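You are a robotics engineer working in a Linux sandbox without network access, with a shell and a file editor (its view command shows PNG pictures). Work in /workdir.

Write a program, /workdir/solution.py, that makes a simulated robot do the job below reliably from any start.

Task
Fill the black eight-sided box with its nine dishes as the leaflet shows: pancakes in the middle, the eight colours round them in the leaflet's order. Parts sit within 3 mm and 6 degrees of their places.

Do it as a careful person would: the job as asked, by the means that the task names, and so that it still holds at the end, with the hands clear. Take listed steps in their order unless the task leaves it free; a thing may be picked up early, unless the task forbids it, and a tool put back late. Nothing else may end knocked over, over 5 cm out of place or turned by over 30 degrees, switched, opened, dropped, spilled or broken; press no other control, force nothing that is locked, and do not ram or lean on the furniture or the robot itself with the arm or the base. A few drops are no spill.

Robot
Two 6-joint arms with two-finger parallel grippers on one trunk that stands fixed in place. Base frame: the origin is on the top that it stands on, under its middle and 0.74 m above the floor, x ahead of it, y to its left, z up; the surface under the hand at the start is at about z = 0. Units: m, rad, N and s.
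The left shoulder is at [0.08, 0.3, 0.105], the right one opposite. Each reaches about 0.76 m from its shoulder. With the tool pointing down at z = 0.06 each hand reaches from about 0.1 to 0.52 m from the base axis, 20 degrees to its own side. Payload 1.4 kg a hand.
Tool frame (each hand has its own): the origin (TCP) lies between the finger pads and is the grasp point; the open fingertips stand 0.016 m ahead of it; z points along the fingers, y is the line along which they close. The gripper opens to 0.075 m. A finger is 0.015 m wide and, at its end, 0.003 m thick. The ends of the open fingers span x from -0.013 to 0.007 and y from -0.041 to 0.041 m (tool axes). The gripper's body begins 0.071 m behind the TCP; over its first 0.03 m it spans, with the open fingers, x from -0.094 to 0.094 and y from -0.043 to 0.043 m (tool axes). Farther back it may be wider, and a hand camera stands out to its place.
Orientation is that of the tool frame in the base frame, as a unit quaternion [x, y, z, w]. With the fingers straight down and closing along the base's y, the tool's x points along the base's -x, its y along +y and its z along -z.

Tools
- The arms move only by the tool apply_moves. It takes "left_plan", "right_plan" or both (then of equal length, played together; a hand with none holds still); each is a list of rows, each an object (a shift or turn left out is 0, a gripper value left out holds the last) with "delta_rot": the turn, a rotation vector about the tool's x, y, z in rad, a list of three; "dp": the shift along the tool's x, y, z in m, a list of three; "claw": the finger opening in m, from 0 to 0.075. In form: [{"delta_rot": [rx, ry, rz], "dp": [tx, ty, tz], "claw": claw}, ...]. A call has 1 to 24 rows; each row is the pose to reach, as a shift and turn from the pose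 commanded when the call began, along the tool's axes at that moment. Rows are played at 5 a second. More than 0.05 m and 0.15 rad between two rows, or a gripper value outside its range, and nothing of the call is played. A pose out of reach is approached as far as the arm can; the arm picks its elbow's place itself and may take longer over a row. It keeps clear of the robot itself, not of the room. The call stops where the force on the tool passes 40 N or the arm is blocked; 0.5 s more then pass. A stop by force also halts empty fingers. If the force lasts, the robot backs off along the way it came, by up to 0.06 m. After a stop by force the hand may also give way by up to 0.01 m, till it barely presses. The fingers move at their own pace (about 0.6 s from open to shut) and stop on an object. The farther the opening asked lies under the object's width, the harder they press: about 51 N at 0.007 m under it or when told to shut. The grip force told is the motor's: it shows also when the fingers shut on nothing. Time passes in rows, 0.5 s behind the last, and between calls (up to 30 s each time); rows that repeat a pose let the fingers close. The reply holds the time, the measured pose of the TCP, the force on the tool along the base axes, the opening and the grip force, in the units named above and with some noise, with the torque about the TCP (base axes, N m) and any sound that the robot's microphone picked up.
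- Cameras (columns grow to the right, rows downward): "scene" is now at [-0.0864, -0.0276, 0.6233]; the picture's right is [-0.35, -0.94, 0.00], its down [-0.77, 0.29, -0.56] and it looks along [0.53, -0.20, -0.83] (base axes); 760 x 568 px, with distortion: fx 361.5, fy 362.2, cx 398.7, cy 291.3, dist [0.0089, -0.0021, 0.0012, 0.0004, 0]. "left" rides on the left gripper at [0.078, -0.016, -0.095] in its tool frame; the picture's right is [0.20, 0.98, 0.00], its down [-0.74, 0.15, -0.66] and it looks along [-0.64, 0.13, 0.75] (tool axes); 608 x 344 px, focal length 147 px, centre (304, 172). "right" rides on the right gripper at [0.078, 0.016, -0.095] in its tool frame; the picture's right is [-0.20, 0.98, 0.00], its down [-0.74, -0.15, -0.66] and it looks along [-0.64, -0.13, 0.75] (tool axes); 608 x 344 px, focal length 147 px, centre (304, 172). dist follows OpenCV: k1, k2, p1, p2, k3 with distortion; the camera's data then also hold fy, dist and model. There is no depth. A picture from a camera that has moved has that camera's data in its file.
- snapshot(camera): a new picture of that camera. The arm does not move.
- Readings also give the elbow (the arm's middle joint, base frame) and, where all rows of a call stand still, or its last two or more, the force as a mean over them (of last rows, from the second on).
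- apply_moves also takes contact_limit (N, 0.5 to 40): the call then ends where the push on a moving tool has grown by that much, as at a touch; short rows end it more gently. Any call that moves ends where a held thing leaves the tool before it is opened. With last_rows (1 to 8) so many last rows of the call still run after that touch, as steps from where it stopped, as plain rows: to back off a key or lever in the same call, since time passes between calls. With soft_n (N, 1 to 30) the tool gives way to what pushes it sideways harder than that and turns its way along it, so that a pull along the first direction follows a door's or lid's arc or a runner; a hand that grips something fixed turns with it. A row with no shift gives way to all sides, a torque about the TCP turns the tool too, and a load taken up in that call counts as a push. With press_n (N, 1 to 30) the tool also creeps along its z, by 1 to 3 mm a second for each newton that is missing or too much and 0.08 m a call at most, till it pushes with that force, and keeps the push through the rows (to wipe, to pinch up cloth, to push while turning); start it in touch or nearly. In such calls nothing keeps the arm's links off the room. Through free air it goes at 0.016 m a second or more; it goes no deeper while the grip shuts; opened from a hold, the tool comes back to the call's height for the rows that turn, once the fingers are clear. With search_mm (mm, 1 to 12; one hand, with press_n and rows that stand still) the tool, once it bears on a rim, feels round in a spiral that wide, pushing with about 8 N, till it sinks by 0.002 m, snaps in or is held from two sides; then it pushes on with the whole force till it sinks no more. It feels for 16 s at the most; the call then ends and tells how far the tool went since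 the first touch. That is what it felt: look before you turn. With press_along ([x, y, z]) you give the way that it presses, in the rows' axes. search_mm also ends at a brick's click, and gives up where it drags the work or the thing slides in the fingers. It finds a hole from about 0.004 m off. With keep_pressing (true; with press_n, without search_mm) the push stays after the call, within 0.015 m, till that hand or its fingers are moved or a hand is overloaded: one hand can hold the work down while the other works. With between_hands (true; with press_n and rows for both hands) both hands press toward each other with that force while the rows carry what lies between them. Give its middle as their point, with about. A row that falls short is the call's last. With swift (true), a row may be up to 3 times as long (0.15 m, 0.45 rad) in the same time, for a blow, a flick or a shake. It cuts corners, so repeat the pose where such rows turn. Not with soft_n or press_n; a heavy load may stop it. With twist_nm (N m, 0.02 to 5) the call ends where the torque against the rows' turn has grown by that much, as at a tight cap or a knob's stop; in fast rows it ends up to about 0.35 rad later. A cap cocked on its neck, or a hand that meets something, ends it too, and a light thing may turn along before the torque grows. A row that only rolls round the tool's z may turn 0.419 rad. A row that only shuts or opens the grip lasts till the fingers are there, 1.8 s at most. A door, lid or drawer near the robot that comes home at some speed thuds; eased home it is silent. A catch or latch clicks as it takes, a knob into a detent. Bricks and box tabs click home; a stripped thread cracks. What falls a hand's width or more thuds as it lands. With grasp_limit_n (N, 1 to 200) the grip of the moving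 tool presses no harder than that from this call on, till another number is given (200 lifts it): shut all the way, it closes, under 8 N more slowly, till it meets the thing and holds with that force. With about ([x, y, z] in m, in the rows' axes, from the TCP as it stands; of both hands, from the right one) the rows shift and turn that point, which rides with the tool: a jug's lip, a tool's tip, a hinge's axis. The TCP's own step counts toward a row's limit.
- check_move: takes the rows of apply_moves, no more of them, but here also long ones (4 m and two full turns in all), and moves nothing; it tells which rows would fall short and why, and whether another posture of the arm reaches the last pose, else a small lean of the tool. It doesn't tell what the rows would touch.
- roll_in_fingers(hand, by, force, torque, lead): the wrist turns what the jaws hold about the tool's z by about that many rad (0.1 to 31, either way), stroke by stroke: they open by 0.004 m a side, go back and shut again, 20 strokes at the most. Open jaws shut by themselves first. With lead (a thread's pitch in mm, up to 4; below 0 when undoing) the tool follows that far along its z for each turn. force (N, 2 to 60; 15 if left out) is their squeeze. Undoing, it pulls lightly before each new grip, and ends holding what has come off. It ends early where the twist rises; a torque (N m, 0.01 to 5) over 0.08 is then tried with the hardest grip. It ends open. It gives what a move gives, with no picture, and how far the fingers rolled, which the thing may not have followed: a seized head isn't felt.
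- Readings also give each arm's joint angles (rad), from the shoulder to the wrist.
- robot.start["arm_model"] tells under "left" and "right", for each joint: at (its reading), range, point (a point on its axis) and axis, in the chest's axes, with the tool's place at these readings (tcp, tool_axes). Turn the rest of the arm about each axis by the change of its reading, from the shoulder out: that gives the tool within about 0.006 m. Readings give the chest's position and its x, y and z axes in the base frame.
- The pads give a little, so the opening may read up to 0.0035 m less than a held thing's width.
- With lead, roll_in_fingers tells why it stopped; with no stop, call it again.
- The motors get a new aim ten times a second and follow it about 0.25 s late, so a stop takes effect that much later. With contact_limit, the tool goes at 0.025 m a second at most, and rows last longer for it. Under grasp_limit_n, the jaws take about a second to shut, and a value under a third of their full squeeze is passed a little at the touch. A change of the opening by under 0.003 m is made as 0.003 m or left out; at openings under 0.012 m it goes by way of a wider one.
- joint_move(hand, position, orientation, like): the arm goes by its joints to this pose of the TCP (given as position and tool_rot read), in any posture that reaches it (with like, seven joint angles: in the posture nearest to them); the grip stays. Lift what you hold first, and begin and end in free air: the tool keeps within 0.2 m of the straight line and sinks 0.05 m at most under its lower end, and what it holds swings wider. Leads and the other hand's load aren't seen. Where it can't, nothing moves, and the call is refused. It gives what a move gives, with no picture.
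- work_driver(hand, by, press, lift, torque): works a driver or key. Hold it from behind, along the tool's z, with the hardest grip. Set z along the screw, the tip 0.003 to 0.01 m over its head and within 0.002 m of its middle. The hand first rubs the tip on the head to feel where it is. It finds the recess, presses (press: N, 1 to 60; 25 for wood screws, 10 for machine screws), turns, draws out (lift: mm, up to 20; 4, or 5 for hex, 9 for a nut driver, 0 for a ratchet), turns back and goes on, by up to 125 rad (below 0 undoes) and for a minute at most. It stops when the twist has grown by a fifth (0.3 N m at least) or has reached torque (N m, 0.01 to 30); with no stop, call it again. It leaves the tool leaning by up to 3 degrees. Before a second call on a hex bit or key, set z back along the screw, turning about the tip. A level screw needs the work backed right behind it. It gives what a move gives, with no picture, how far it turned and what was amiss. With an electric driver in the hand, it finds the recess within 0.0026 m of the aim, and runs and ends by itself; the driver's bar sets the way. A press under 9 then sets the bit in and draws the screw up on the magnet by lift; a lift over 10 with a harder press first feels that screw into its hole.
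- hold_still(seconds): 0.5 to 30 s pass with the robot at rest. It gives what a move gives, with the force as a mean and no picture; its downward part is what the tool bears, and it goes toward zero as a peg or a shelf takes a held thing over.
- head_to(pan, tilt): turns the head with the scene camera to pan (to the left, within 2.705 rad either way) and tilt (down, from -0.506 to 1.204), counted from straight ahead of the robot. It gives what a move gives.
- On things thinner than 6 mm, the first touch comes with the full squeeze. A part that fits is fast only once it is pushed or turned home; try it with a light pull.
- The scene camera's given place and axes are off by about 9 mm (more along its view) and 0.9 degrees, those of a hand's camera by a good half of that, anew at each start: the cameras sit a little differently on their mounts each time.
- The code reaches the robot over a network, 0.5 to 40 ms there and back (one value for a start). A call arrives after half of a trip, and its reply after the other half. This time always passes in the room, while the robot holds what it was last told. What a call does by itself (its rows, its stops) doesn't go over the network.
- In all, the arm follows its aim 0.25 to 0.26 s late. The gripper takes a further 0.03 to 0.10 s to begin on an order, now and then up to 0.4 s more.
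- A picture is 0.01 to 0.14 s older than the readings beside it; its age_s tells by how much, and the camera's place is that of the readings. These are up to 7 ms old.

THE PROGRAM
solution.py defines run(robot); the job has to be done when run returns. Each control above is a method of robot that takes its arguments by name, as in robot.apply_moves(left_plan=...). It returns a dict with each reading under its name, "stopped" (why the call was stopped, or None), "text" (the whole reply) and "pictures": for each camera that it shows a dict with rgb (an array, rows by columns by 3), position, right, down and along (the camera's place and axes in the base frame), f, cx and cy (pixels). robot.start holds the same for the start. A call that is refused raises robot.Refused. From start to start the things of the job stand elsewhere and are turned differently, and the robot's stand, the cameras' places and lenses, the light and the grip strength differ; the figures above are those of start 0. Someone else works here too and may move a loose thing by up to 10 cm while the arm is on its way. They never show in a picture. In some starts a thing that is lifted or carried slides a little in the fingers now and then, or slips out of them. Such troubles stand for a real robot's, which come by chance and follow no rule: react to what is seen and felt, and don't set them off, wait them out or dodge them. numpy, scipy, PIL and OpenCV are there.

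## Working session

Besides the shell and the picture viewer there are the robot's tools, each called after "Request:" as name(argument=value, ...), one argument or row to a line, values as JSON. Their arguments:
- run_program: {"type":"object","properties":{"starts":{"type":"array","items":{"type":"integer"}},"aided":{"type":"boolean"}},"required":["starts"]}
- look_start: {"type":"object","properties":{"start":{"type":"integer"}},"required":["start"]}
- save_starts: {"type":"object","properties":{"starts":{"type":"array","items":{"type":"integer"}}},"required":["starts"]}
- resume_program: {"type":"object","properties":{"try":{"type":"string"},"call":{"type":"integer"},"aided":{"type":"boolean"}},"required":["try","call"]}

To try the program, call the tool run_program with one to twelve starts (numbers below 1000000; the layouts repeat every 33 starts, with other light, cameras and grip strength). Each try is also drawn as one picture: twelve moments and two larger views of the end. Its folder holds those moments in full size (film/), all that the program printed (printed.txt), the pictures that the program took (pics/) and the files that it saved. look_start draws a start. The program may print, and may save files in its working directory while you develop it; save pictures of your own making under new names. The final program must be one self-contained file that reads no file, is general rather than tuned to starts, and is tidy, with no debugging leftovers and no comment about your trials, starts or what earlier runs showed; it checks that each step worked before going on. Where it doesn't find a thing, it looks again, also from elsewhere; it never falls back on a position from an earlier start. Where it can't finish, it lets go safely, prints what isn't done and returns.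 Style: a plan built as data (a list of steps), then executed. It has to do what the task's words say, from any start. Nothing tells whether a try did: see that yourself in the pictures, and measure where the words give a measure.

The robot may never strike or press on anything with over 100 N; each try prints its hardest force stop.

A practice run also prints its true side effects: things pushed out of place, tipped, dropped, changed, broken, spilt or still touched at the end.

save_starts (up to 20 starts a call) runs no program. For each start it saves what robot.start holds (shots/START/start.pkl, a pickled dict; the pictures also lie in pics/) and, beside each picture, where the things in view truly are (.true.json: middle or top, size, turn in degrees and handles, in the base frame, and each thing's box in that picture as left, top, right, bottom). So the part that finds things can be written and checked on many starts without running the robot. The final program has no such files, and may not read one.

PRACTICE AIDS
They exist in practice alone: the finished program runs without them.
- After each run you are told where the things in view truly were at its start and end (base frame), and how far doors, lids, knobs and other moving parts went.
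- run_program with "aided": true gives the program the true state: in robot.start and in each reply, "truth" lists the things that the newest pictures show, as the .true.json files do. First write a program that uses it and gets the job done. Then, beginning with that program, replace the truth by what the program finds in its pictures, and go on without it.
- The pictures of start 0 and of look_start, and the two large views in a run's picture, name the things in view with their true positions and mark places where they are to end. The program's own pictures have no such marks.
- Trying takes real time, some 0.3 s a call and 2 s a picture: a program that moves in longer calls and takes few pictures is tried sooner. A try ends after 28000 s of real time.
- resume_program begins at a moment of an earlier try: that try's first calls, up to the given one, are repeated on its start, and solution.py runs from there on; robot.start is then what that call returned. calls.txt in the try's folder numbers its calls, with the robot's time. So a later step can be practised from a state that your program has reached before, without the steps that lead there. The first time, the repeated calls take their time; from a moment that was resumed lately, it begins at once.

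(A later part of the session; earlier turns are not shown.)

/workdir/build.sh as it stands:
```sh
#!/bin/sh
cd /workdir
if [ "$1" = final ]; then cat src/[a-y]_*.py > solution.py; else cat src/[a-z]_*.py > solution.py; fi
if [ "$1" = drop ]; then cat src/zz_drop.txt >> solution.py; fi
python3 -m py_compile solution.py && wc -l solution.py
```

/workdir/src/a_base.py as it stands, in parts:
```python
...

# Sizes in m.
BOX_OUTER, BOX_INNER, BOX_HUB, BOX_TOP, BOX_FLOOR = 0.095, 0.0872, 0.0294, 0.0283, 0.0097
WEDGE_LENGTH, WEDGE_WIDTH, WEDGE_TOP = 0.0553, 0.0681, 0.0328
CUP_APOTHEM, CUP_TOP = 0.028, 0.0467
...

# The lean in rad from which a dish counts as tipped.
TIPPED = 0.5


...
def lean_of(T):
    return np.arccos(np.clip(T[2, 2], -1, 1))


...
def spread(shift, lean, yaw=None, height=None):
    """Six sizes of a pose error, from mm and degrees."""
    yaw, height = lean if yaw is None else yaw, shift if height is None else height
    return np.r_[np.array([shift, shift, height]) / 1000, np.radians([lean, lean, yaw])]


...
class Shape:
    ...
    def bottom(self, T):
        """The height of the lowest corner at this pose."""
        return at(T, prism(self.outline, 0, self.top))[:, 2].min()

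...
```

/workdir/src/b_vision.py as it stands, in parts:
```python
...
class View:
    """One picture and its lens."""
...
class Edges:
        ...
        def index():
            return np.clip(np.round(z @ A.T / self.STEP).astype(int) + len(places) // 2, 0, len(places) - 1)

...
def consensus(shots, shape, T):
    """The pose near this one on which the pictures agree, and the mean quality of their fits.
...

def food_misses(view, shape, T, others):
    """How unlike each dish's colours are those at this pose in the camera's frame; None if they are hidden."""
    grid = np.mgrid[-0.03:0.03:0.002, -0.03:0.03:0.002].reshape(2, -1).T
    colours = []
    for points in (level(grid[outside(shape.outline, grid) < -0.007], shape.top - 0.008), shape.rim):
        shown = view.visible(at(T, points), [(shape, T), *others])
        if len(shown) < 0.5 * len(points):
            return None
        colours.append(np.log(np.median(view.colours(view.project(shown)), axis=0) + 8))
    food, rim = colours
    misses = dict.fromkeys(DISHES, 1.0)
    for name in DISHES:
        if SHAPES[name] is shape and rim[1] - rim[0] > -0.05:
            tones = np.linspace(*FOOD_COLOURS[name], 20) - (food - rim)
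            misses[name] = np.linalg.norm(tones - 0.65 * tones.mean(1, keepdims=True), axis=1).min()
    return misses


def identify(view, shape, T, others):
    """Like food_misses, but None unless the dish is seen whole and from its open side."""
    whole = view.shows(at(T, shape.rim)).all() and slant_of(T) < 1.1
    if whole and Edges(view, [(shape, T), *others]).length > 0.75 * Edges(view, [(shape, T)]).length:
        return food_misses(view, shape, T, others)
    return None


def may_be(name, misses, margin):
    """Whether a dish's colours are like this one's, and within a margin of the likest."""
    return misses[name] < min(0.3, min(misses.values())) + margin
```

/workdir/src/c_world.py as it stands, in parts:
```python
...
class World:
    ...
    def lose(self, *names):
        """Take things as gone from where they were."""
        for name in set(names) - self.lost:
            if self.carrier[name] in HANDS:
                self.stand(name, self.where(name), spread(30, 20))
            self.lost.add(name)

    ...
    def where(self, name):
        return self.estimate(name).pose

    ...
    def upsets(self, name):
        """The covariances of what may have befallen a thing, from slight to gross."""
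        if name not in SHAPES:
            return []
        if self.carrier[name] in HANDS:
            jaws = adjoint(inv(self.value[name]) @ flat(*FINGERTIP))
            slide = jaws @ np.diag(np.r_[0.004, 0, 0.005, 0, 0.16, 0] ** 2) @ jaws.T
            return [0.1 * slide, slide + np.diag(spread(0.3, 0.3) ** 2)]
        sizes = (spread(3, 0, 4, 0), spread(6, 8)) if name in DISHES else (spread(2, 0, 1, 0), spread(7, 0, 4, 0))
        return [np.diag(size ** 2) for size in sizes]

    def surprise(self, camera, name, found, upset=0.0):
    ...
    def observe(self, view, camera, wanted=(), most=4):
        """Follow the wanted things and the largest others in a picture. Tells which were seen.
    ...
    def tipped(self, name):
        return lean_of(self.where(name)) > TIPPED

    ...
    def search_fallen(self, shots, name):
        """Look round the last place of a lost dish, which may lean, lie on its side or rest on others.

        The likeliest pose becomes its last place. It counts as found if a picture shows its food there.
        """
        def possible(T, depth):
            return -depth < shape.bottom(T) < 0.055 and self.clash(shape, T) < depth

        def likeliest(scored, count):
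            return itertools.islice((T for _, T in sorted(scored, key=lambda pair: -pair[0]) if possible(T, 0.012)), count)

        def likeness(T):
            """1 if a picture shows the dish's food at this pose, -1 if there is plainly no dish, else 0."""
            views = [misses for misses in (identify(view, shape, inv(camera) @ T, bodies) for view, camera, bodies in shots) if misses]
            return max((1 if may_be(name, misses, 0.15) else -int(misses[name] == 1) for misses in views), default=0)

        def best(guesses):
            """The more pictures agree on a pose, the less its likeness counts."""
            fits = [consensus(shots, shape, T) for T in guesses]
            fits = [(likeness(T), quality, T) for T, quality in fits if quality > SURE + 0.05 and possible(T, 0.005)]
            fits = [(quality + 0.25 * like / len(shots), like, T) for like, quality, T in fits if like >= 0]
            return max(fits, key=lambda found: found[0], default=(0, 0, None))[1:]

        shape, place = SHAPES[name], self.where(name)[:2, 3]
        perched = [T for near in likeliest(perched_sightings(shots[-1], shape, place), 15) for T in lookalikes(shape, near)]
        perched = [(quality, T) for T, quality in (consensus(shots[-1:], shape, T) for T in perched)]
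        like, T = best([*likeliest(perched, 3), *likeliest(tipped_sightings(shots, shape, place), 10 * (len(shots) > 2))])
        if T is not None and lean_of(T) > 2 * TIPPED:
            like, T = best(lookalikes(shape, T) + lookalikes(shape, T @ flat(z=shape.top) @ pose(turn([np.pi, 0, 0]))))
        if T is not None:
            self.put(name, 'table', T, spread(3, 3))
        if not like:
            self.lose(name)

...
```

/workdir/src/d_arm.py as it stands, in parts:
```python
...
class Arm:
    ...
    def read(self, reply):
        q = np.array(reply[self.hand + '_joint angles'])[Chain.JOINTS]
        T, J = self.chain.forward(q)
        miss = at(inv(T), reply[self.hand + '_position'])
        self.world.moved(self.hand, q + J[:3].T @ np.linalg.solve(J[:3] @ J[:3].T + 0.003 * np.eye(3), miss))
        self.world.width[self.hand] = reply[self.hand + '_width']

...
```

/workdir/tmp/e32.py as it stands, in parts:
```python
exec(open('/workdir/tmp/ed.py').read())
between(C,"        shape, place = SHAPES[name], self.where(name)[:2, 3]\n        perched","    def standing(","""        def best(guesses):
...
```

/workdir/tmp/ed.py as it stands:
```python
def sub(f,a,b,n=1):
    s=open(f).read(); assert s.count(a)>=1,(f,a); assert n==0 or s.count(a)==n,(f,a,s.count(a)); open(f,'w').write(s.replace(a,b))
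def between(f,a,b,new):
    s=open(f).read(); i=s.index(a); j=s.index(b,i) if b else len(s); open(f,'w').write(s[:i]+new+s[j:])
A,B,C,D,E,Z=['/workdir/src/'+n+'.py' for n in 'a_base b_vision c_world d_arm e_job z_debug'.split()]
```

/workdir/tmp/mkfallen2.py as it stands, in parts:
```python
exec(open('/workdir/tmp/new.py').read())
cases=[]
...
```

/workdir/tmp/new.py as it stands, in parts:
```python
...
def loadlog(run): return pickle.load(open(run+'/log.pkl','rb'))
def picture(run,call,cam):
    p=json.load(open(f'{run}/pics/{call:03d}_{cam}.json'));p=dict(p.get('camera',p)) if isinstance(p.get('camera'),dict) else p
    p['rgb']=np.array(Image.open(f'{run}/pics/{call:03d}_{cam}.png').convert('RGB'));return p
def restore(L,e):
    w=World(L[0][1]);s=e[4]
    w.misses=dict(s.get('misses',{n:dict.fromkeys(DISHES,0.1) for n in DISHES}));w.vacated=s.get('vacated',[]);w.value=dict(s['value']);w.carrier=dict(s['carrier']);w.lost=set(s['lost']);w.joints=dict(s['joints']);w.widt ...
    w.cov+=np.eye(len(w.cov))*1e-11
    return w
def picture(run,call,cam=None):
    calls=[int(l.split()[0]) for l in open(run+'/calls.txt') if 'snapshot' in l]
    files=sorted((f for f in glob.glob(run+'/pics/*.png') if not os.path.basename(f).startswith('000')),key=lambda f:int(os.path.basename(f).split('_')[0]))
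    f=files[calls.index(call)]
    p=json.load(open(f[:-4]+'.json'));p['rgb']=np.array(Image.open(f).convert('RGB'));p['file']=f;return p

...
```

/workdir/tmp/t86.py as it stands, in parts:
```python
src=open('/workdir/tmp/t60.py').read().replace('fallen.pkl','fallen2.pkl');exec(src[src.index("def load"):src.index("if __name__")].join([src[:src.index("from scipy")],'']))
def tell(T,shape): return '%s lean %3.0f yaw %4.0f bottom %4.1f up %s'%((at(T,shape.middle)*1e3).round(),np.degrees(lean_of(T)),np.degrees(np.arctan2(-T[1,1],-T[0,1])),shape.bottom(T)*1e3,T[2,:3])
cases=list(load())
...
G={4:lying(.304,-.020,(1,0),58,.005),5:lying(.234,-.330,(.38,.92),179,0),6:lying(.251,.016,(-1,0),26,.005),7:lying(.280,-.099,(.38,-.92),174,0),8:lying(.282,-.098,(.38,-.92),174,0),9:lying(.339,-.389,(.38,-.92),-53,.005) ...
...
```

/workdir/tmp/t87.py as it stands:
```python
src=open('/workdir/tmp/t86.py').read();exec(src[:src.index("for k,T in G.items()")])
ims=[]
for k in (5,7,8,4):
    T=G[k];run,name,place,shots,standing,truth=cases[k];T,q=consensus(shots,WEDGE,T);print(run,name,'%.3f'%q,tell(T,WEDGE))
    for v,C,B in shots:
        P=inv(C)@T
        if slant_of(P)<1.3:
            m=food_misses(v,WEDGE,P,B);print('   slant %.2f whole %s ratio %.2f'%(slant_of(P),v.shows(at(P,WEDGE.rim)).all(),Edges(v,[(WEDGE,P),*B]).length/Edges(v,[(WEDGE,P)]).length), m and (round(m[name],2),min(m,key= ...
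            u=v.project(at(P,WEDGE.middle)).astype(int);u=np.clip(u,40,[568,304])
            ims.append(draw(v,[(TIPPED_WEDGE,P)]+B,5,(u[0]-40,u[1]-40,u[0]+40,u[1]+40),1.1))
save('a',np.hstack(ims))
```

View /workdir/tmp/a.png

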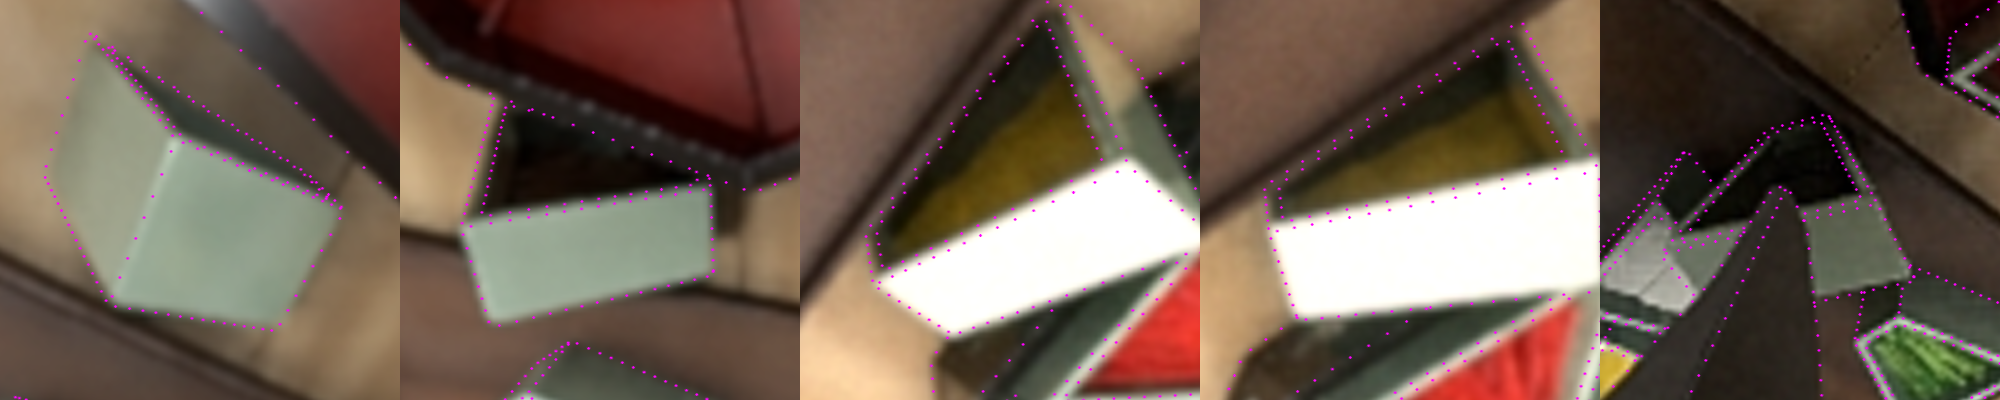

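```bash
cd /workdir && export OMP_NUM_THREADS=1 && cat > tmp/e33.py <<'EOF'
exec(open('/workdir/tmp/ed.py').read())
sub(B,'''def food_misses(view, shape, T, others):
    """How unlike each dish's colours are those at this pose in the camera's frame; None if they are hidden."""''','''def food_misses(view, shape, T, others, shaded=False):
    """How unlike each dish's colours are those at this pose in the camera's frame; None if they are hidden.

    A rim that is not pale green is no dish's, unless it is shaded.
    """''')
sub(B,"if SHAPES[name] is shape and rim[1] - rim[0] > -0.05:","if SHAPES[name] is shape and (shaded or rim[1] - rim[0] > -0.05):")
sub(B,"def identify(view, shape, T, others):","def identify(view, shape, T, others, shaded=False):")
sub(B,"return food_misses(view, shape, T, others)","return food_misses(view, shape, T, others, shaded)")
sub(C,"""            views = [misses for misses in (identify(view, shape, inv(camera) @ T, bodies) for view, camera, bodies in shots) if misses]
            return max((1 if may_be(name, misses, 0.15) else -int(misses[name] == 1) for misses in views), default=0)
""","""            views = [identify(view, shape, inv(camera) @ T, bodies, lean_of(T) > LYING) for view, camera, bodies in shots]
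            return max((1 if may_be(name, misses, 0.15) else -int(misses[name] == 1) for misses in views if misses), default=0)
""")
sub(C,"lean_of(T) > 2 * TIPPED","lean_of(T) > LYING")
sub(A,"# The lean in rad from which a dish counts as tipped.\nTIPPED = 0.5\n","# The leans in rad from which a dish counts as tipped, and as lying on its side.\nTIPPED, LYING = 0.5, 1.1\n")
EOF
python3 tmp/e33.py; sed -i 's/m=food_misses(v,WEDGE,P,B)/m=food_misses(v,WEDGE,P,B,True)/' tmp/t87.py; python3 tmp/t87.py
cat > tmp/t88.py <<'E'
# replay the tracking of a found lying dish over the later pictures
exec(open('/workdir/tmp/new.py').read())
def tell(T,shape): return '%s lean %3.0f yaw %4.0f bottom %4.1f'%((at(T,shape.middle)*1e3).round(),np.degrees(lean_of(T)),np.degrees(np.arctan2(-T[1,1],-T[0,1])),shape.bottom(T)*1e3)
src=open('/workdir/tmp/t86.py').read();exec(src[:src.index("for k,T in G.items()")])
for k,first,last in ((4,281,365),(7,393,445)):
    run,name,place,shots,standing,truth=cases[k];T,q=consensus(shots,WEDGE,G[k]);L=loadlog(run);print(run,tell(T,WEDGE))
    cov=np.diag(spread(3,3)**2)
    for e in L:
        if e[0]=='state' and first<=e[1]<=last and name in e[3]:
            w=restore(L,e);w.put(name,'table',T,np.zeros(6));w.cov[w.rows[name],w.rows[name]]=cov
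            seen=w.observe(View(picture(run,e[1])),e[2],e[3]);T=w.where(name);cov=w.cov[w.rows[name],w.rows[name]].copy()
            print('  ',e[1],name in seen,tell(T,WEDGE),np.sqrt(np.diag(cov))*[1e3,1e3,1e3,57,57,57])
E
python3 tmp/t88.py
```

```text
runs/020_start12 beef 0.778 [ 235. -329.   21.] lean  89 yaw  175 bottom -0.6 up [0.39 0.92 0.02]
   slant 1.30 whole True ratio 1.00 None
   slant 0.93 whole True ratio 0.66 (np.float64(0.32), 'black mushroom', np.float64(0.24))
runs/020_start14 egg yolk 0.805 [280. -98.  20.] lean  88 yaw -180 bottom -1.5 up [ 0.39 -0.92  0.03]
   slant 0.88 whole True ratio 1.00 (np.float64(0.14), 'egg yolk', np.float64(0.14))
runs/020_start14 egg yolk 0.842 [281. -97.  21.] lean  88 yaw -179 bottom -1.1 up [ 0.4  -0.92  0.04]
   slant 0.90 whole True ratio 1.00 (np.float64(0.13), 'egg yolk', np.float64(0.13))
runs/020_start10 black mushroom 0.720 [303. -19.  33.] lean  86 yaw   57 bottom  4.4 up [ 1.   -0.01  0.07]
   slant 0.95 whole True ratio 0.90 (np.float64(0.12), 'black mushroom', np.float64(0.12))
runs/020_start10 [303. -19.  33.] lean  86 yaw   57 bottom  4.4 up [ 1.   -0.01  0.07]
   313 True [302. -20.  34.] lean  88 yaw   57 bottom  5.5 up [ 1.   -0.02  0.03] [2.12 2.13 2.03 2.27 2.27 2.61]
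   315 True [302. -21.  35.] lean  88 yaw   57 bottom  6.8 up [ 1.   -0.02  0.03] [1.32 1.16 1.14 0.67 1.96 2.29]
   317 True [302. -21.  35.] lean  89 yaw   57 bottom  6.3 up [1.   0.04 0.01] [0.9  0.89 0.64 0.45 0.52 1.24]
   319 True [301. -21.  35.] lean  90 yaw   57 bottom  6.3 up [1.   0.05 0.  ] [0.73 0.75 0.53 0.36 0.38 0.98]
   323 True [301. -21.  34.] lean  90 yaw   57 bottom  6.1 up [1.   0.05 0.  ] [0.58 0.63 0.47 0.31 0.37 0.81]
   326 True [301. -21.  34.] lean  90 yaw   57 bottom  6.0 up [1.   0.06 0.  ] [0.49 0.55 0.42 0.28 0.37 0.7 ]
   331 True [301. -21.  34.] lean  90 yaw   57 bottom  6.1 up [1.   0.06 0.  ] [0.47 0.51 0.39 0.26 0.37 0.67]
   333 True [302. -20.  34.] lean  90 yaw   58 bottom  6.1 up [1.   0.06 0.  ] [0.45 0.48 0.37 0.24 0.37 0.62]
   335 True [302. -20.  34.] lean  90 yaw   58 bottom  6.1 up [1.   0.07 0.  ] [0.41 0.45 0.35 0.22 0.36 0.57]
   340 True [302. -20.  34.] lean  90 yaw   58 bottom  6.1 up [1.   0.07 0.  ] [0.38 0.42 0.34 0.21 0.36 0.53]
   345 True [302. -20.  35.] lean  90 yaw   58 bottom  6.1 up [1.   0.07 0.  ] [0.37 0.4  0.32 0.2  0.34 0.51]
   347 True [302. -20.  35.] lean  90 yaw   58 bottom  6.1 up [1.   0.07 0.  ] [0.36 0.38 0.31 0.19 0.34 0.5 ]
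   349 True [299. -13.  28.] lean 101 yaw   60 bottom -1.9 up [ 0.98 -0.01 -0.19] [2.04 2.19 1.87 0.79 0.75 2.35]
   351 True [303. -17.  37.] lean  89 yaw   60 bottom  9.1 up [ 1.   -0.04  0.02] [2.08 2.22 1.87 0.85 0.8  3.74]
   353 True [303. -17.  35.] lean  92 yaw   60 bottom  6.4 up [ 1.   -0.02 -0.03] [1.25 1.26 0.83 0.49 0.46 2.75]
   355 True [294.  -9.  20.] lean 109 yaw   59 bottom -10.6 up [ 0.95 -0.01 -0.32] [2.21 2.63 1.9  0.8  0.75 3.57]
   358 True [302. -20.  32.] lean  90 yaw   60 bottom  4.0 up [ 1.    0.02 -0.01] [1.48 1.78 1.15 0.77 1.2  0.93]
   360 True [303. -18.  33.] lean  89 yaw   59 bottom  4.7 up [1.   0.01 0.01] [0.91 0.99 0.74 0.52 0.72 0.79]
   362 True [304. -17.  32.] lean  89 yaw   60 bottom  3.8 up [1.   0.   0.01] [0.69 0.73 0.59 0.44 0.56 0.67]
   364 True [304. -17.  32.] lean  90 yaw   60 bottom  3.8 up [ 1.   -0.    0.01] [0.6  0.62 0.51 0.39 0.48 0.61]
runs/020_start14 [280. -98.  20.] lean  88 yaw -180 bottom -1.5 up [ 0.39 -0.92  0.03]
   400 True [279. -97.  23.] lean  88 yaw -180 bottom  0.1 up [ 0.43 -0.9   0.04] [2.01 2.04 2.   2.27 2.27 2.33]
   405 True [279. -97.  24.] lean  88 yaw  179 bottom  0.7 up [ 0.47 -0.88  0.03] [0.66 0.88 0.59 0.46 0.48 1.22]
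   407 True [279. -97.  24.] lean  89 yaw  178 bottom  1.1 up [ 0.46 -0.89  0.02] [0.49 0.65 0.43 0.33 0.34 1.01]
   409 True [279. -97.  24.] lean  89 yaw  177 bottom  1.4 up [ 0.44 -0.9   0.02] [0.39 0.53 0.35 0.27 0.28 0.72]
   412 True [279. -98.  23.] lean  89 yaw  176 bottom  1.2 up [ 0.43 -0.9   0.02] [0.33 0.44 0.31 0.23 0.24 0.56]
   420 True [279. -98.  23.] lean  89 yaw  176 bottom  1.2 up [ 0.43 -0.9   0.01] [0.3  0.4  0.28 0.21 0.22 0.5 ]
   422 True [279. -98.  23.] lean  89 yaw  176 bottom  1.3 up [ 0.43 -0.9   0.01] [0.27 0.37 0.25 0.19 0.2  0.45]
   424 True [279. -98.  23.] lean  90 yaw  175 bottom  1.3 up [ 0.43 -0.9   0.01] [0.25 0.34 0.23 0.18 0.18 0.4 ]
   432 True [279. -98.  23.] lean  90 yaw  175 bottom  1.3 up [ 0.42 -0.91  0.01] [0.23 0.32 0.22 0.17 0.17 0.36]
   434 True [279. -98.  23.] lean  90 yaw  175 bottom  1.2 up [ 0.42 -0.91  0.01] [0.22 0.3  0.21 0.16 0.16 0.34]
   437 True [279. -98.  23.] lean  90 yaw  174 bottom  0.9 up [ 0.42 -0.91  0.  ] [0.21 0.27 0.2  0.15 0.15 0.32]
   445 True [279. -98.  23.] lean  90 yaw  174 bottom  1.0 up [ 0.42 -0.91  0.  ] [0.2  0.26 0.19 0.14 0.15 0.3 ]
```

```bash
cd /workdir && export OMP_NUM_THREADS=1 && cat > tmp/e34.py <<'EOF'
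exec(open('/workdir/tmp/ed.py').read())
sub(C,"""        sizes = (spread(3, 0, 4, 0), spread(6, 8)) if name in DISHES else (spread(2, 0, 1, 0), spread(7, 0, 4, 0))
        return [np.diag(size ** 2) for size in sizes]
""","""        sizes = (spread(3, 0, 4, 0), spread(6, 8)) if name in DISHES else (spread(2, 0, 1, 0), spread(7, 0, 4, 0))
        return [np.diag(size ** 2) for size in sizes if lean_of(self.where(name)) < LYING]
""")
sub(C,'''        """The covariances of what may have befallen a thing, from slight to gross."""''','''        """The covariances of what may have befallen a thing, from slight to gross.

        None for a dish that lies on its side: one picture of its plain walls would fit too many poses.
        """''')
EOF
python3 tmp/e34.py; ./build.sh drop; rm -rf tmp/src_v7; cp -r src tmp/src_v7
(for t in t63 t63b; do python3 tmp/$t.py 0; done > tmp/o0.txt 2>&1 & for t in t63 t63b; do python3 tmp/$t.py 1; done > tmp/o1.txt 2>&1; wait); cat tmp/o0.txt tmp/o1.txt | awk '/^runs/{if(l)print h, "=>", l; h=$0; next}{l=$0}END{print h,"=>",l}'
```

```text
1959 solution.py
runs/011_start5 red pepper [0.325, -0.295, 0.021] 90 41.0 =>    7 lost [ 331. -294.   20.] lean  90 yaw   40 34s
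runs/011_start7 cucumber [0.289, -0.091, 0.021] 90 4.0 =>    3 FOUND [287. -94.  20.] lean  90 yaw    5 21s
runs/011_start1 beef [0.274, -0.287, 0.031] 56 168.0 =>    5 FOUND [ 276. -289.   32.] lean  56 yaw  168 19s
runs/011_start2 pancake [0.281, -0.11, 0.066] 0 111.0 =>    1 FOUND [ 281. -111.   67.] lean   1 yaw  -24 6s
runs/019_start1 beef [0.281, -0.287, 0.03] 48 178.0 =>    2 FOUND [ 283. -291.   32.] lean  47 yaw  177 13s
runs/019_start4 beef [0.248, -0.326, 0.031] 57 180.0 =>    4 FOUND [ 245. -322.   32.] lean  58 yaw  180 15s
runs/020_start10 black mushroom [0.309, -0.015, 0.032] 90 58.0 =>    5 FOUND [303. -19.  34.] lean  86 yaw   58 25s
runs/020_start13 radish [0.251, 0.013, 0.032] 90 26.0 =>    3 FOUND [251.  17.  33.] lean  90 yaw   26 14s
runs/020_start14 egg yolk [0.293, -0.098, 0.021] 90 174.0 =>    4 FOUND [281. -97.  21.] lean  88 yaw -179 23s
runs/020_start9 cucumber [0.299, -0.167, 0.041] 53 -95.0 =>    1 FOUND [ 289. -167.   40.] lean  53 yaw  -96 16s
runs/011_start5 red pepper [0.325, -0.295, 0.021] 90 41.0 =>    5 lost [ 333. -295.   21.] lean  89 yaw   38 26s
runs/011_start7 cucumber [0.289, -0.091, 0.021] 90 4.0 =>    3 FOUND [287. -94.  20.] lean  91 yaw    7 25s
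runs/011_start4 red cabbage [0.199, -0.323, 0.031] 49 -36.0 =>    1 FOUND [ 196. -320.   29.] lean  49 yaw  -37 15s
runs/019_start3 red pepper [0.292, -0.378, 0.035] 51 0.0 =>    1 FOUND [ 286. -368.   35.] lean  50 yaw    1 17s
runs/019_start8 pancake [0.242, 0.033, 0.033] 90 9.0 =>    3 FOUND [249.  35.  33.] lean  91 yaw   99 11s
runs/020_start12 beef [0.24, -0.321, 0.021] 90 179.0 =>    4 lost [ 235. -329.   21.] lean  89 yaw  174 22s
runs/020_start14 egg yolk [0.291, -0.099, 0.021] 90 174.0 =>    4 FOUND [280. -98.  20.] lean  88 yaw  179 25s
runs/020_start21 red pepper [0.341, -0.39, 0.026] 90 -53.0 =>    4 FOUND [ 339. -389.   26.] lean  90 yaw  -53 18s
```

```bash
cd /workdir && export OMP_NUM_THREADS=1 && cat > tmp/e35.py <<'EOF'
exec(open('/workdir/tmp/ed.py').read())
between(C,"        def likeness(T):","        def best(guesses):",'''        def likeness(T):
            """1 if a picture shows the dish's food at this pose, -1 if there is plainly no dish, else 0."""
            lying = lean_of(T) > LYING
            if lying and name in PALE_FOODS:
                return 0
            views = [identify(view, shape, inv(camera) @ T, bodies, lying) for view, camera, bodies in shots]
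            return max((1 if may_be(name, misses, 0.15) else -int(misses[name] == 1) for misses in views if misses), default=0)

''')
sub(C,"        if not like:\n            self.lose(name)","        if not like and len(shots) < 6:\n            self.lose(name)")
sub(C,"It counts as found if a picture shows its food there.","It counts as found if a picture shows its food there,\n        or if pictures from all sides agree on it.")
sub(A,"""

# Sizes in m.""","""
# These can hardly be told from a dish's glazed underside.
PALE_FOODS = ('radish', 'pancake')

# Sizes in m.""")
EOF
python3 tmp/e35.py; sed -n '/def search_fallen/,/def standing/p' src/c_world.py; ./build.sh drop
```

```text
    def search_fallen(self, shots, name):
        """Look round the last place of a lost dish, which may lean, lie on its side or rest on others.

        The likeliest pose becomes its last place. It counts as found if a picture shows its food there,
        or if pictures from all sides agree on it.
        """
        def possible(T, depth):
            return -depth < shape.bottom(T) < 0.055 and self.clash(shape, T) < depth

        def likeliest(scored, count):
            return itertools.islice((T for _, T in sorted(scored, key=lambda pair: -pair[0]) if possible(T, 0.012)), count)

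        def likeness(T):
            """1 if a picture shows the dish's food at this pose, -1 if there is plainly no dish, else 0."""
            lying = lean_of(T) > LYING
            if lying and name in PALE_FOODS:
                return 0
            views = [identify(view, shape, inv(camera) @ T, bodies, lying) for view, camera, bodies in shots]
            return max((1 if may_be(name, misses, 0.15) else -int(misses[name] == 1) for misses in views if misses), default=0)

        def best(guesses):
            """The more pictures agree on a pose, the less its likeness counts."""
            fits = [consensus(shots, shape, T) for T in guesses]
            fits = [(likeness(T), quality, T) for T, quality in fits if quality > SURE + 0.05 and possible(T, 0.005)]
            fits = [(quality + 0.25 * like / len(shots), like, T) for like, quality, T in fits if like >= 0]
            return max(fits, key=lambda found: found[0], default=(0, 0, None))[1:]

        shape, place = SHAPES[name], self.where(name)[:2, 3]
        perched = [T for near in likeliest(perched_sightings(shots[-1], shape, place), 15) for T in lookalikes(shape, near)]
        perched = [(quality, T) for T, quality in (consensus(shots[-1:], shape, T) for T in perched)]
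        like, T = best([*likeliest(perched, 3), *likeliest(tipped_sightings(shots, shape, place), 10 * (len(shots) > 2))])
        if T is not None and lean_of(T) > LYING:
            like, T = best(lookalikes(shape, T) + lookalikes(shape, T @ flat(z=shape.top) @ pose(turn([np.pi, 0, 0]))))
        if T is not None:
            self.put(name, 'table', T, spread(3, 3))
        if not like and len(shots) < 6:
            self.lose(name)

    def standing(self, but=None):
1965 solution.py
```

Request:
run_program(
  starts=[10,12,14,21,13,7],
  aided=true,
)

```text
start 10: the program ran to its end; ended at 1023 s after 538 calls; force stops 0; side effects: none; picture: runs/022_start10/film.png
truly, at the start (base frame, m): eight-sided lacquer box middle [0.288, -0.176, 0.015], turned -81.0 degrees; carrot dish middle [0.357, -0.388, 0.022], turned -86.0 degrees; cucumber dish middle [0.234, 0.015, 0.022], turned 80.0 degrees; beef dish middle [0.26, -0.477, 0.022], turned -169.0 degrees; egg yolk dish middle [0.319, 0.111, 0.022], turned 5.0 degrees; red cabbage dish middle [0.256, -0.371, 0.022], turned -78.0 degrees; radish dish middle [0.319, 0.015, 0.022], turned -95.0 degrees; red pepper dish middle [0.37, -0.476, 0.022], turned -4.0 degrees; black mushroom dish middle [0.234, 0.112, 0.022], turned 175.0 degrees; pancake dish middle [0.407, 0.063, 0.029], turned -78.0 degrees; tray of four dishes middle [0.314, -0.428, 0.007], turned -89.0 degrees; platter leaflet middle [0.583, -0.185, 0.133], turned -92.0 degrees; tray of five dishes middle [0.319, 0.063, 0.007], turned -90.0 degrees
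truly, at the end (base frame, m): eight-sided lacquer box middle [0.288, -0.176, 0.015], turned -81.0 degrees; carrot dish middle [0.346, -0.166, 0.026], turned -81.0 degrees; cucumber dish middle [0.336, -0.21, 0.026], turned -126.0 degrees; beef dish middle [0.297, -0.234, 0.026], turned -171.0 degrees; egg yolk dish middle [0.254, -0.224, 0.026], turned 144.0 degrees; red cabbage dish middle [0.229, -0.187, 0.026], turned 99.0 degrees; radish dish middle [0.241, -0.142, 0.026], turned 54.0 degrees; red pepper dish middle [0.278, -0.117, 0.026], turned 9.0 degrees; black mushroom dish middle [0.322, -0.128, 0.026], turned -35.0 degrees; pancake dish middle [0.288, -0.176, 0.033], turned 10.0 degrees; tray of four dishes middle [0.314, -0.428, 0.007], turned -89.0 degrees; tray of five dishes middle [0.319, 0.063, 0.007], turned -90.0 degrees; platter leaflet middle [0.583, -0.185, 0.133], turned -92.0 degrees; patchwork cloth middle [0.325, -0.739, 0.025], its own corners [[0.334, -0.753, 0.005], [0.318, -0.851, 0.008], [0.316, -0.719, 0.062], [0.28, -0.653, 0.006]], 15% lying open; flat bamboo basket middle [0.305, -0.745, 0.018], turned -90.0 degrees
{'calls': 538, 'pics': 176, 't': 1023.1} real 922 cpu 253 troubles 3

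start 12: the program ran to its end; ended at 914 s after 557 calls; force stops 0; side effects: none; picture: runs/022_start12/film.png
truly, at the start (base frame, m): eight-sided lacquer box middle [0.264, -0.199, 0.015], turned 169.0 degrees; carrot dish middle [0.325, -0.412, 0.022], turned -80.0 degrees; cucumber dish middle [0.176, -0.011, 0.022], turned 84.0 degrees; beef dish middle [0.2, -0.519, 0.022], turned -84.0 degrees; egg yolk dish middle [0.255, 0.09, 0.022], turned 9.0 degrees; radish dish middle [0.328, -0.007, 0.022], turned 22.0 degrees; red pepper dish middle [0.325, -0.508, 0.022], turned -5.0 degrees; black mushroom dish middle [0.17, 0.085, 0.022], turned 179.0 degrees; pancake dish middle [0.338, 0.12, 0.029], turned -176.0 degrees; platter leaflet middle [0.536, -0.225, 0.133], turned -89.0 degrees; tray of four dishes middle [0.27, -0.46, 0.007], turned -90.0 degrees; tray of five dishes middle [0.258, 0.043, 0.007], turned -86.0 degrees
truly, at the end (base frame, m): eight-sided lacquer box middle [0.264, -0.199, 0.015], turned 169.0 degrees; carrot dish middle [0.321, -0.209, 0.026], turned -101.0 degrees; cucumber dish middle [0.297, -0.247, 0.026], turned -146.0 degrees; beef dish middle [0.253, -0.256, 0.026], turned 169.0 degrees; egg yolk dish middle [0.215, -0.232, 0.026], turned 125.0 degrees; red cabbage dish middle [0.207, -0.188, 0.026], turned 79.0 degrees; radish dish middle [0.231, -0.15, 0.026], turned 34.0 degrees; red pepper dish middle [0.274, -0.142, 0.026], turned -10.0 degrees; black mushroom dish middle [0.312, -0.166, 0.026], turned -57.0 degrees; pancake dish middle [0.263, -0.199, 0.033], turned 79.0 degrees; tray of four dishes middle [0.27, -0.46, 0.007], turned -90.0 degrees; platter leaflet middle [0.536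, -0.225, 0.133], turned -89.0 degrees; tray of five dishes middle [0.258, 0.043, 0.007], turned -86.0 degrees; patchwork cloth middle [0.275, -0.789, 0.025], its own corners [[0.284, -0.803, 0.005], [0.268, -0.901, 0.008], [0.266, -0.769, 0.062], [0.23, -0.703, 0.006]], 15% lying open; flat bamboo basket middle [0.255, -0.795, 0.018], turned -90.0 degrees
{'calls': 557, 'pics': 165, 't': 913.7} real 812 cpu 167 troubles 6

start 14: the program ran to its end; ended at 990 s after 547 calls; force stops 0; side effects: none; picture: runs/022_start14/film.png
truly, at the start (base frame, m): eight-sided lacquer box middle [0.294, -0.218, 0.015], turned -87.0 degrees; carrot dish middle [0.322, -0.521, 0.022], turned -80.0 degrees; cucumber dish middle [0.216, -0.014, 0.022], turned 76.0 degrees; beef dish middle [0.211, -0.516, 0.022], turned -40.0 degrees; egg yolk dish middle [0.332, 0.074, 0.022], turned 15.0 degrees; red cabbage dish middle [0.365, -0.386, 0.022], turned -96.0 degrees; radish dish middle [0.3, -0.02, 0.022], turned -99.0 degrees; red pepper dish middle [0.414, -0.518, 0.022], turned 1.0 degrees; black mushroom dish middle [0.207, 0.078, 0.022], turned 93.0 degrees; pancake dish middle [0.406, -0.027, 0.029], turned -144.0 degrees; platter leaflet middle [0.602, -0.269, 0.133], turned -91.0 degrees; tray of four dishes middle [0.313, -0.454, 0.007], turned -90.0 degrees; tray of five dishes middle [0.304, 0.028, 0.007], turned -93.0 degrees
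truly, at the end (base frame, m): eight-sided lacquer box middle [0.294, -0.218, 0.015], turned -87.0 degrees; carrot dish middle [0.353, -0.215, 0.026], turned -87.0 degrees; cucumber dish middle [0.337, -0.257, 0.026], turned -133.0 degrees; beef dish middle [0.297, -0.277, 0.026], turned -178.0 degrees; egg yolk dish middle [0.253, -0.262, 0.026], turned 138.0 degrees; red cabbage dish middle [0.236, -0.222, 0.026], turned 93.0 degrees; radish dish middle [0.25, -0.179, 0.026], turned 48.0 degrees; red pepper dish middle [0.29, -0.159, 0.026], turned 3.0 degrees; black mushroom dish middle [0.333, -0.175, 0.026], turned -41.0 degrees; pancake dish middle [0.294, -0.219, 0.033], turned -132.0 degrees; tray of four dishes middle [0.313, -0.454, 0.007], turned -90.0 degrees; platter leaflet middle [0.602, -0.269, 0.133], turned -91.0 degrees; tray of five dishes middle [0.304, 0.029, 0.007], turned -94.0 degrees; patchwork cloth middle [0.325, -0.789, 0.025], its own corners [[0.334, -0.803, 0.005], [0.318, -0.901, 0.008], [0.316, -0.769, 0.062], [0.28, -0.703, 0.006]], 15% lying open; flat bamboo basket middle [0.305, -0.795, 0.018], turned -90.0 degrees
{'calls': 547, 'pics': 182, 't': 990.0} real 879 cpu 231 troubles 5

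start 21: the program ran to its end; ended at 1313 s after 913 calls; force stops 0; side effects: none; picture: runs/022_start21/film.png
truly, at the start (base frame, m): eight-sided lacquer box middle [0.344, -0.128, 0.015], turned 86.0 degrees; carrot dish middle [0.399, -0.32, 0.022], turned 53.0 degrees; cucumber dish middle [0.235, 0.069, 0.022], turned 84.0 degrees; beef dish middle [0.205, -0.344, 0.022], turned -156.0 degrees; egg yolk dish middle [0.313, 0.17, 0.022], turned 9.0 degrees; red cabbage dish middle [0.309, -0.304, 0.022], turned -101.0 degrees; radish dish middle [0.319, 0.075, 0.022], turned -91.0 degrees; red pepper dish middle [0.389, -0.417, 0.022], turned 12.0 degrees; black mushroom dish middle [0.404, 0.154, 0.022], turned -163.0 degrees; pancake dish middle [0.404, 0.065, 0.029], turned 89.0 degrees; tray of four dishes middle [0.314, -0.372, 0.007], turned -88.0 degrees; tray of five dishes middle [0.316, 0.123, 0.007], turned -86.0 degrees; platter leaflet middle [0.593, -0.155, 0.133], turned -89.0 degrees; patchwork cloth middle [0.325, -0.689, 0.025], its own corners [[0.334, -0.703, 0.005], [0.318, -0.801, 0.008], [0.316, -0.669, 0.062], [0.28, -0.603, 0.006]], 15% lying open; flat bamboo basket middle [0.305, -0.695, 0.018], turned -90.0 degrees
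truly, at the end (base frame, m): eight-sided lacquer box middle [0.344, -0.128, 0.015], turned 86.0 degrees; carrot dish middle [0.402, -0.133, 0.026], turned -95.0 degrees; cucumber dish middle [0.382, -0.174, 0.026], turned -140.0 degrees; beef dish middle [0.34, -0.187, 0.026], turned 176.0 degrees; egg yolk dish middle [0.299, -0.167, 0.026], turned 131.0 degrees; red cabbage dish middle [0.286, -0.124, 0.026], turned 86.0 degrees; radish dish middle [0.305, -0.084, 0.026], turned 41.0 degrees; red pepper dish middle [0.348, -0.069, 0.026], turned -4.0 degrees; black mushroom dish middle [0.388, -0.09, 0.026], turned -50.0 degrees; pancake dish middle [0.344, -0.128, 0.033], turned 131.0 degrees; tray of four dishes middle [0.314, -0.372, 0.007], turned -88.0 degrees; tray of five dishes middle [0.316, 0.123, 0.007], turned -86.0 degrees; patchwork cloth middle [0.325, -0.689, 0.025], its own corners [[0.334, -0.703, 0.005], [0.318, -0.801, 0.008], [0.316, -0.669, 0.062], [0.28, -0.603, 0.006]], 15% lying open; flat bamboo basket middle [0.305, -0.695, 0.018], turned -90.0 degrees; platter leaflet middle [0.593, -0.155, 0.133], turned -89.0 degrees
{'calls': 913, 'pics': 208, 't': 1313.0} real 1198 cpu 354 troubles 6

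start 13: the program ran to its end; ended at 1304 s after 656 calls; force stops 0; side effects: none; picture: runs/022_start13/film.png
truly, at the start (base frame, m): eight-sided lacquer box middle [0.29, -0.18, 0.015], turned -97.0 degrees; carrot dish middle [0.404, -0.356, 0.022], turned 143.0 degrees; cucumber dish middle [0.271, 0.026, 0.022], turned 16.0 degrees; beef dish middle [0.265, -0.458, 0.022], turned -170.0 degrees; egg yolk dish middle [0.319, 0.116, 0.022], turned -1.0 degrees; red cabbage dish middle [0.301, -0.371, 0.022], turned 165.0 degrees; radish dish middle [0.408, 0.121, 0.022], turned -10.0 degrees; red pepper dish middle [0.418, -0.455, 0.022], turned 56.0 degrees; black mushroom dish middle [0.234, 0.125, 0.022], turned 169.0 degrees; pancake dish middle [0.402, 0.039, 0.029], turned 38.0 degrees; tray of four dishes middle [0.32, -0.41, 0.007], turned -90.0 degrees; platter leaflet middle [0.597, -0.156, 0.133], turned -93.0 degrees; tray of five dishes middle [0.314, 0.069, 0.007], turned -96.0 degrees
truly, at the end (base frame, m): eight-sided lacquer box middle [0.29, -0.18, 0.015], turned -97.0 degrees; carrot dish middle [0.348, -0.187, 0.026], turned -97.0 degrees; cucumber dish middle [0.325, -0.226, 0.026], turned -143.0 degrees; beef dish middle [0.282, -0.237, 0.026], turned 173.0 degrees; egg yolk dish middle [0.243, -0.216, 0.026], turned 128.0 degrees; red cabbage dish middle [0.231, -0.172, 0.026], turned 83.0 degrees; radish dish middle [0.254, -0.133, 0.026], turned 38.0 degrees; red pepper dish middle [0.297, -0.121, 0.026], turned -7.0 degrees; black mushroom dish middle [0.336, -0.143, 0.026], turned -52.0 degrees; pancake dish middle [0.29, -0.179, 0.033], turned -142.0 degrees; tray of four dishes middle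 [0.321, -0.412, 0.007], turned -90.0 degrees; tray of five dishes middle [0.314, 0.069, 0.007], turned -96.0 degrees; patchwork cloth middle [0.325, -0.739, 0.025], its own corners [[0.334, -0.753, 0.005], [0.318, -0.851, 0.008], [0.316, -0.719, 0.062], [0.28, -0.653, 0.006]], 15% lying open; flat bamboo basket middle [0.305, -0.745, 0.018], turned -90.0 degrees; platter leaflet middle [0.597, -0.156, 0.133], turned -93.0 degrees
{'calls': 656, 'pics': 212, 't': 1303.7} real 1121 cpu 323 troubles 3

start 7: the program ran to its end; ended at 1005 s after 592 calls; force stops 0; side effects: none; picture: runs/022_start7/film.png
truly, at the start (base frame, m): eight-sided lacquer box middle [0.356, -0.206, 0.015], turned 8.0 degrees; carrot dish middle [0.424, -0.41, 0.022], turned 99.0 degrees; cucumber dish middle [0.231, 0.006, 0.022], turned 80.0 degrees; beef dish middle [0.238, -0.535, 0.022], turned -55.0 degrees; egg yolk dish middle [0.316, 0.102, 0.022], turned 5.0 degrees; red cabbage dish middle [0.314, -0.404, 0.022], turned 121.0 degrees; radish dish middle [0.315, 0.006, 0.022], turned -95.0 degrees; red pepper dish middle [0.375, -0.508, 0.022], turned -5.0 degrees; black mushroom dish middle [0.231, 0.103, 0.022], turned 175.0 degrees; pancake dish middle [0.421, 0.123, 0.029], turned -111.0 degrees; platter leaflet middle [0.598, -0.286, 0.133], turned -90.0 degrees; tray of four dishes middle [0.32, -0.46, 0.007], turned -90.0 degrees; tray of five dishes middle [0.316, 0.054, 0.007], turned -90.0 degrees
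truly, at the end (base frame, m): eight-sided lacquer box middle [0.356, -0.206, 0.015], turned 8.0 degrees; carrot dish middle [0.414, -0.198, 0.026], turned -82.0 degrees; cucumber dish middle [0.403, -0.242, 0.026], turned -128.0 degrees; beef dish middle [0.364, -0.263, 0.026], turned -173.0 degrees; egg yolk dish middle [0.32, -0.251, 0.026], turned 142.0 degrees; red cabbage dish middle [0.298, -0.213, 0.026], turned 97.0 degrees; radish dish middle [0.31, -0.17, 0.026], turned 52.0 degrees; red pepper dish middle [0.349, -0.147, 0.026], turned 8.0 degrees; black mushroom dish middle [0.393, -0.159, 0.026], turned -38.0 degrees; pancake dish middle [0.356, -0.206, 0.033], turned -172.0 degrees; tray of four dishes middle [0.32, -0.46, 0.007], turned -90.0 degrees; platter leaflet middle [0.598, -0.286, 0.133], turned -90.0 degrees; tray of five dishes middle [0.316, 0.054, 0.007], turned -90.0 degrees; patchwork cloth middle [0.325, -0.789, 0.025], its own corners [[0.334, -0.803, 0.005], [0.318, -0.901, 0.008], [0.316, -0.769, 0.062], [0.28, -0.703, 0.006]], 15% lying open; flat bamboo basket middle [0.305, -0.795, 0.018], turned -90.0 degrees
{'calls': 592, 'pics': 191, 't': 1004.7} real 876 cpu 203 troubles 6
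```

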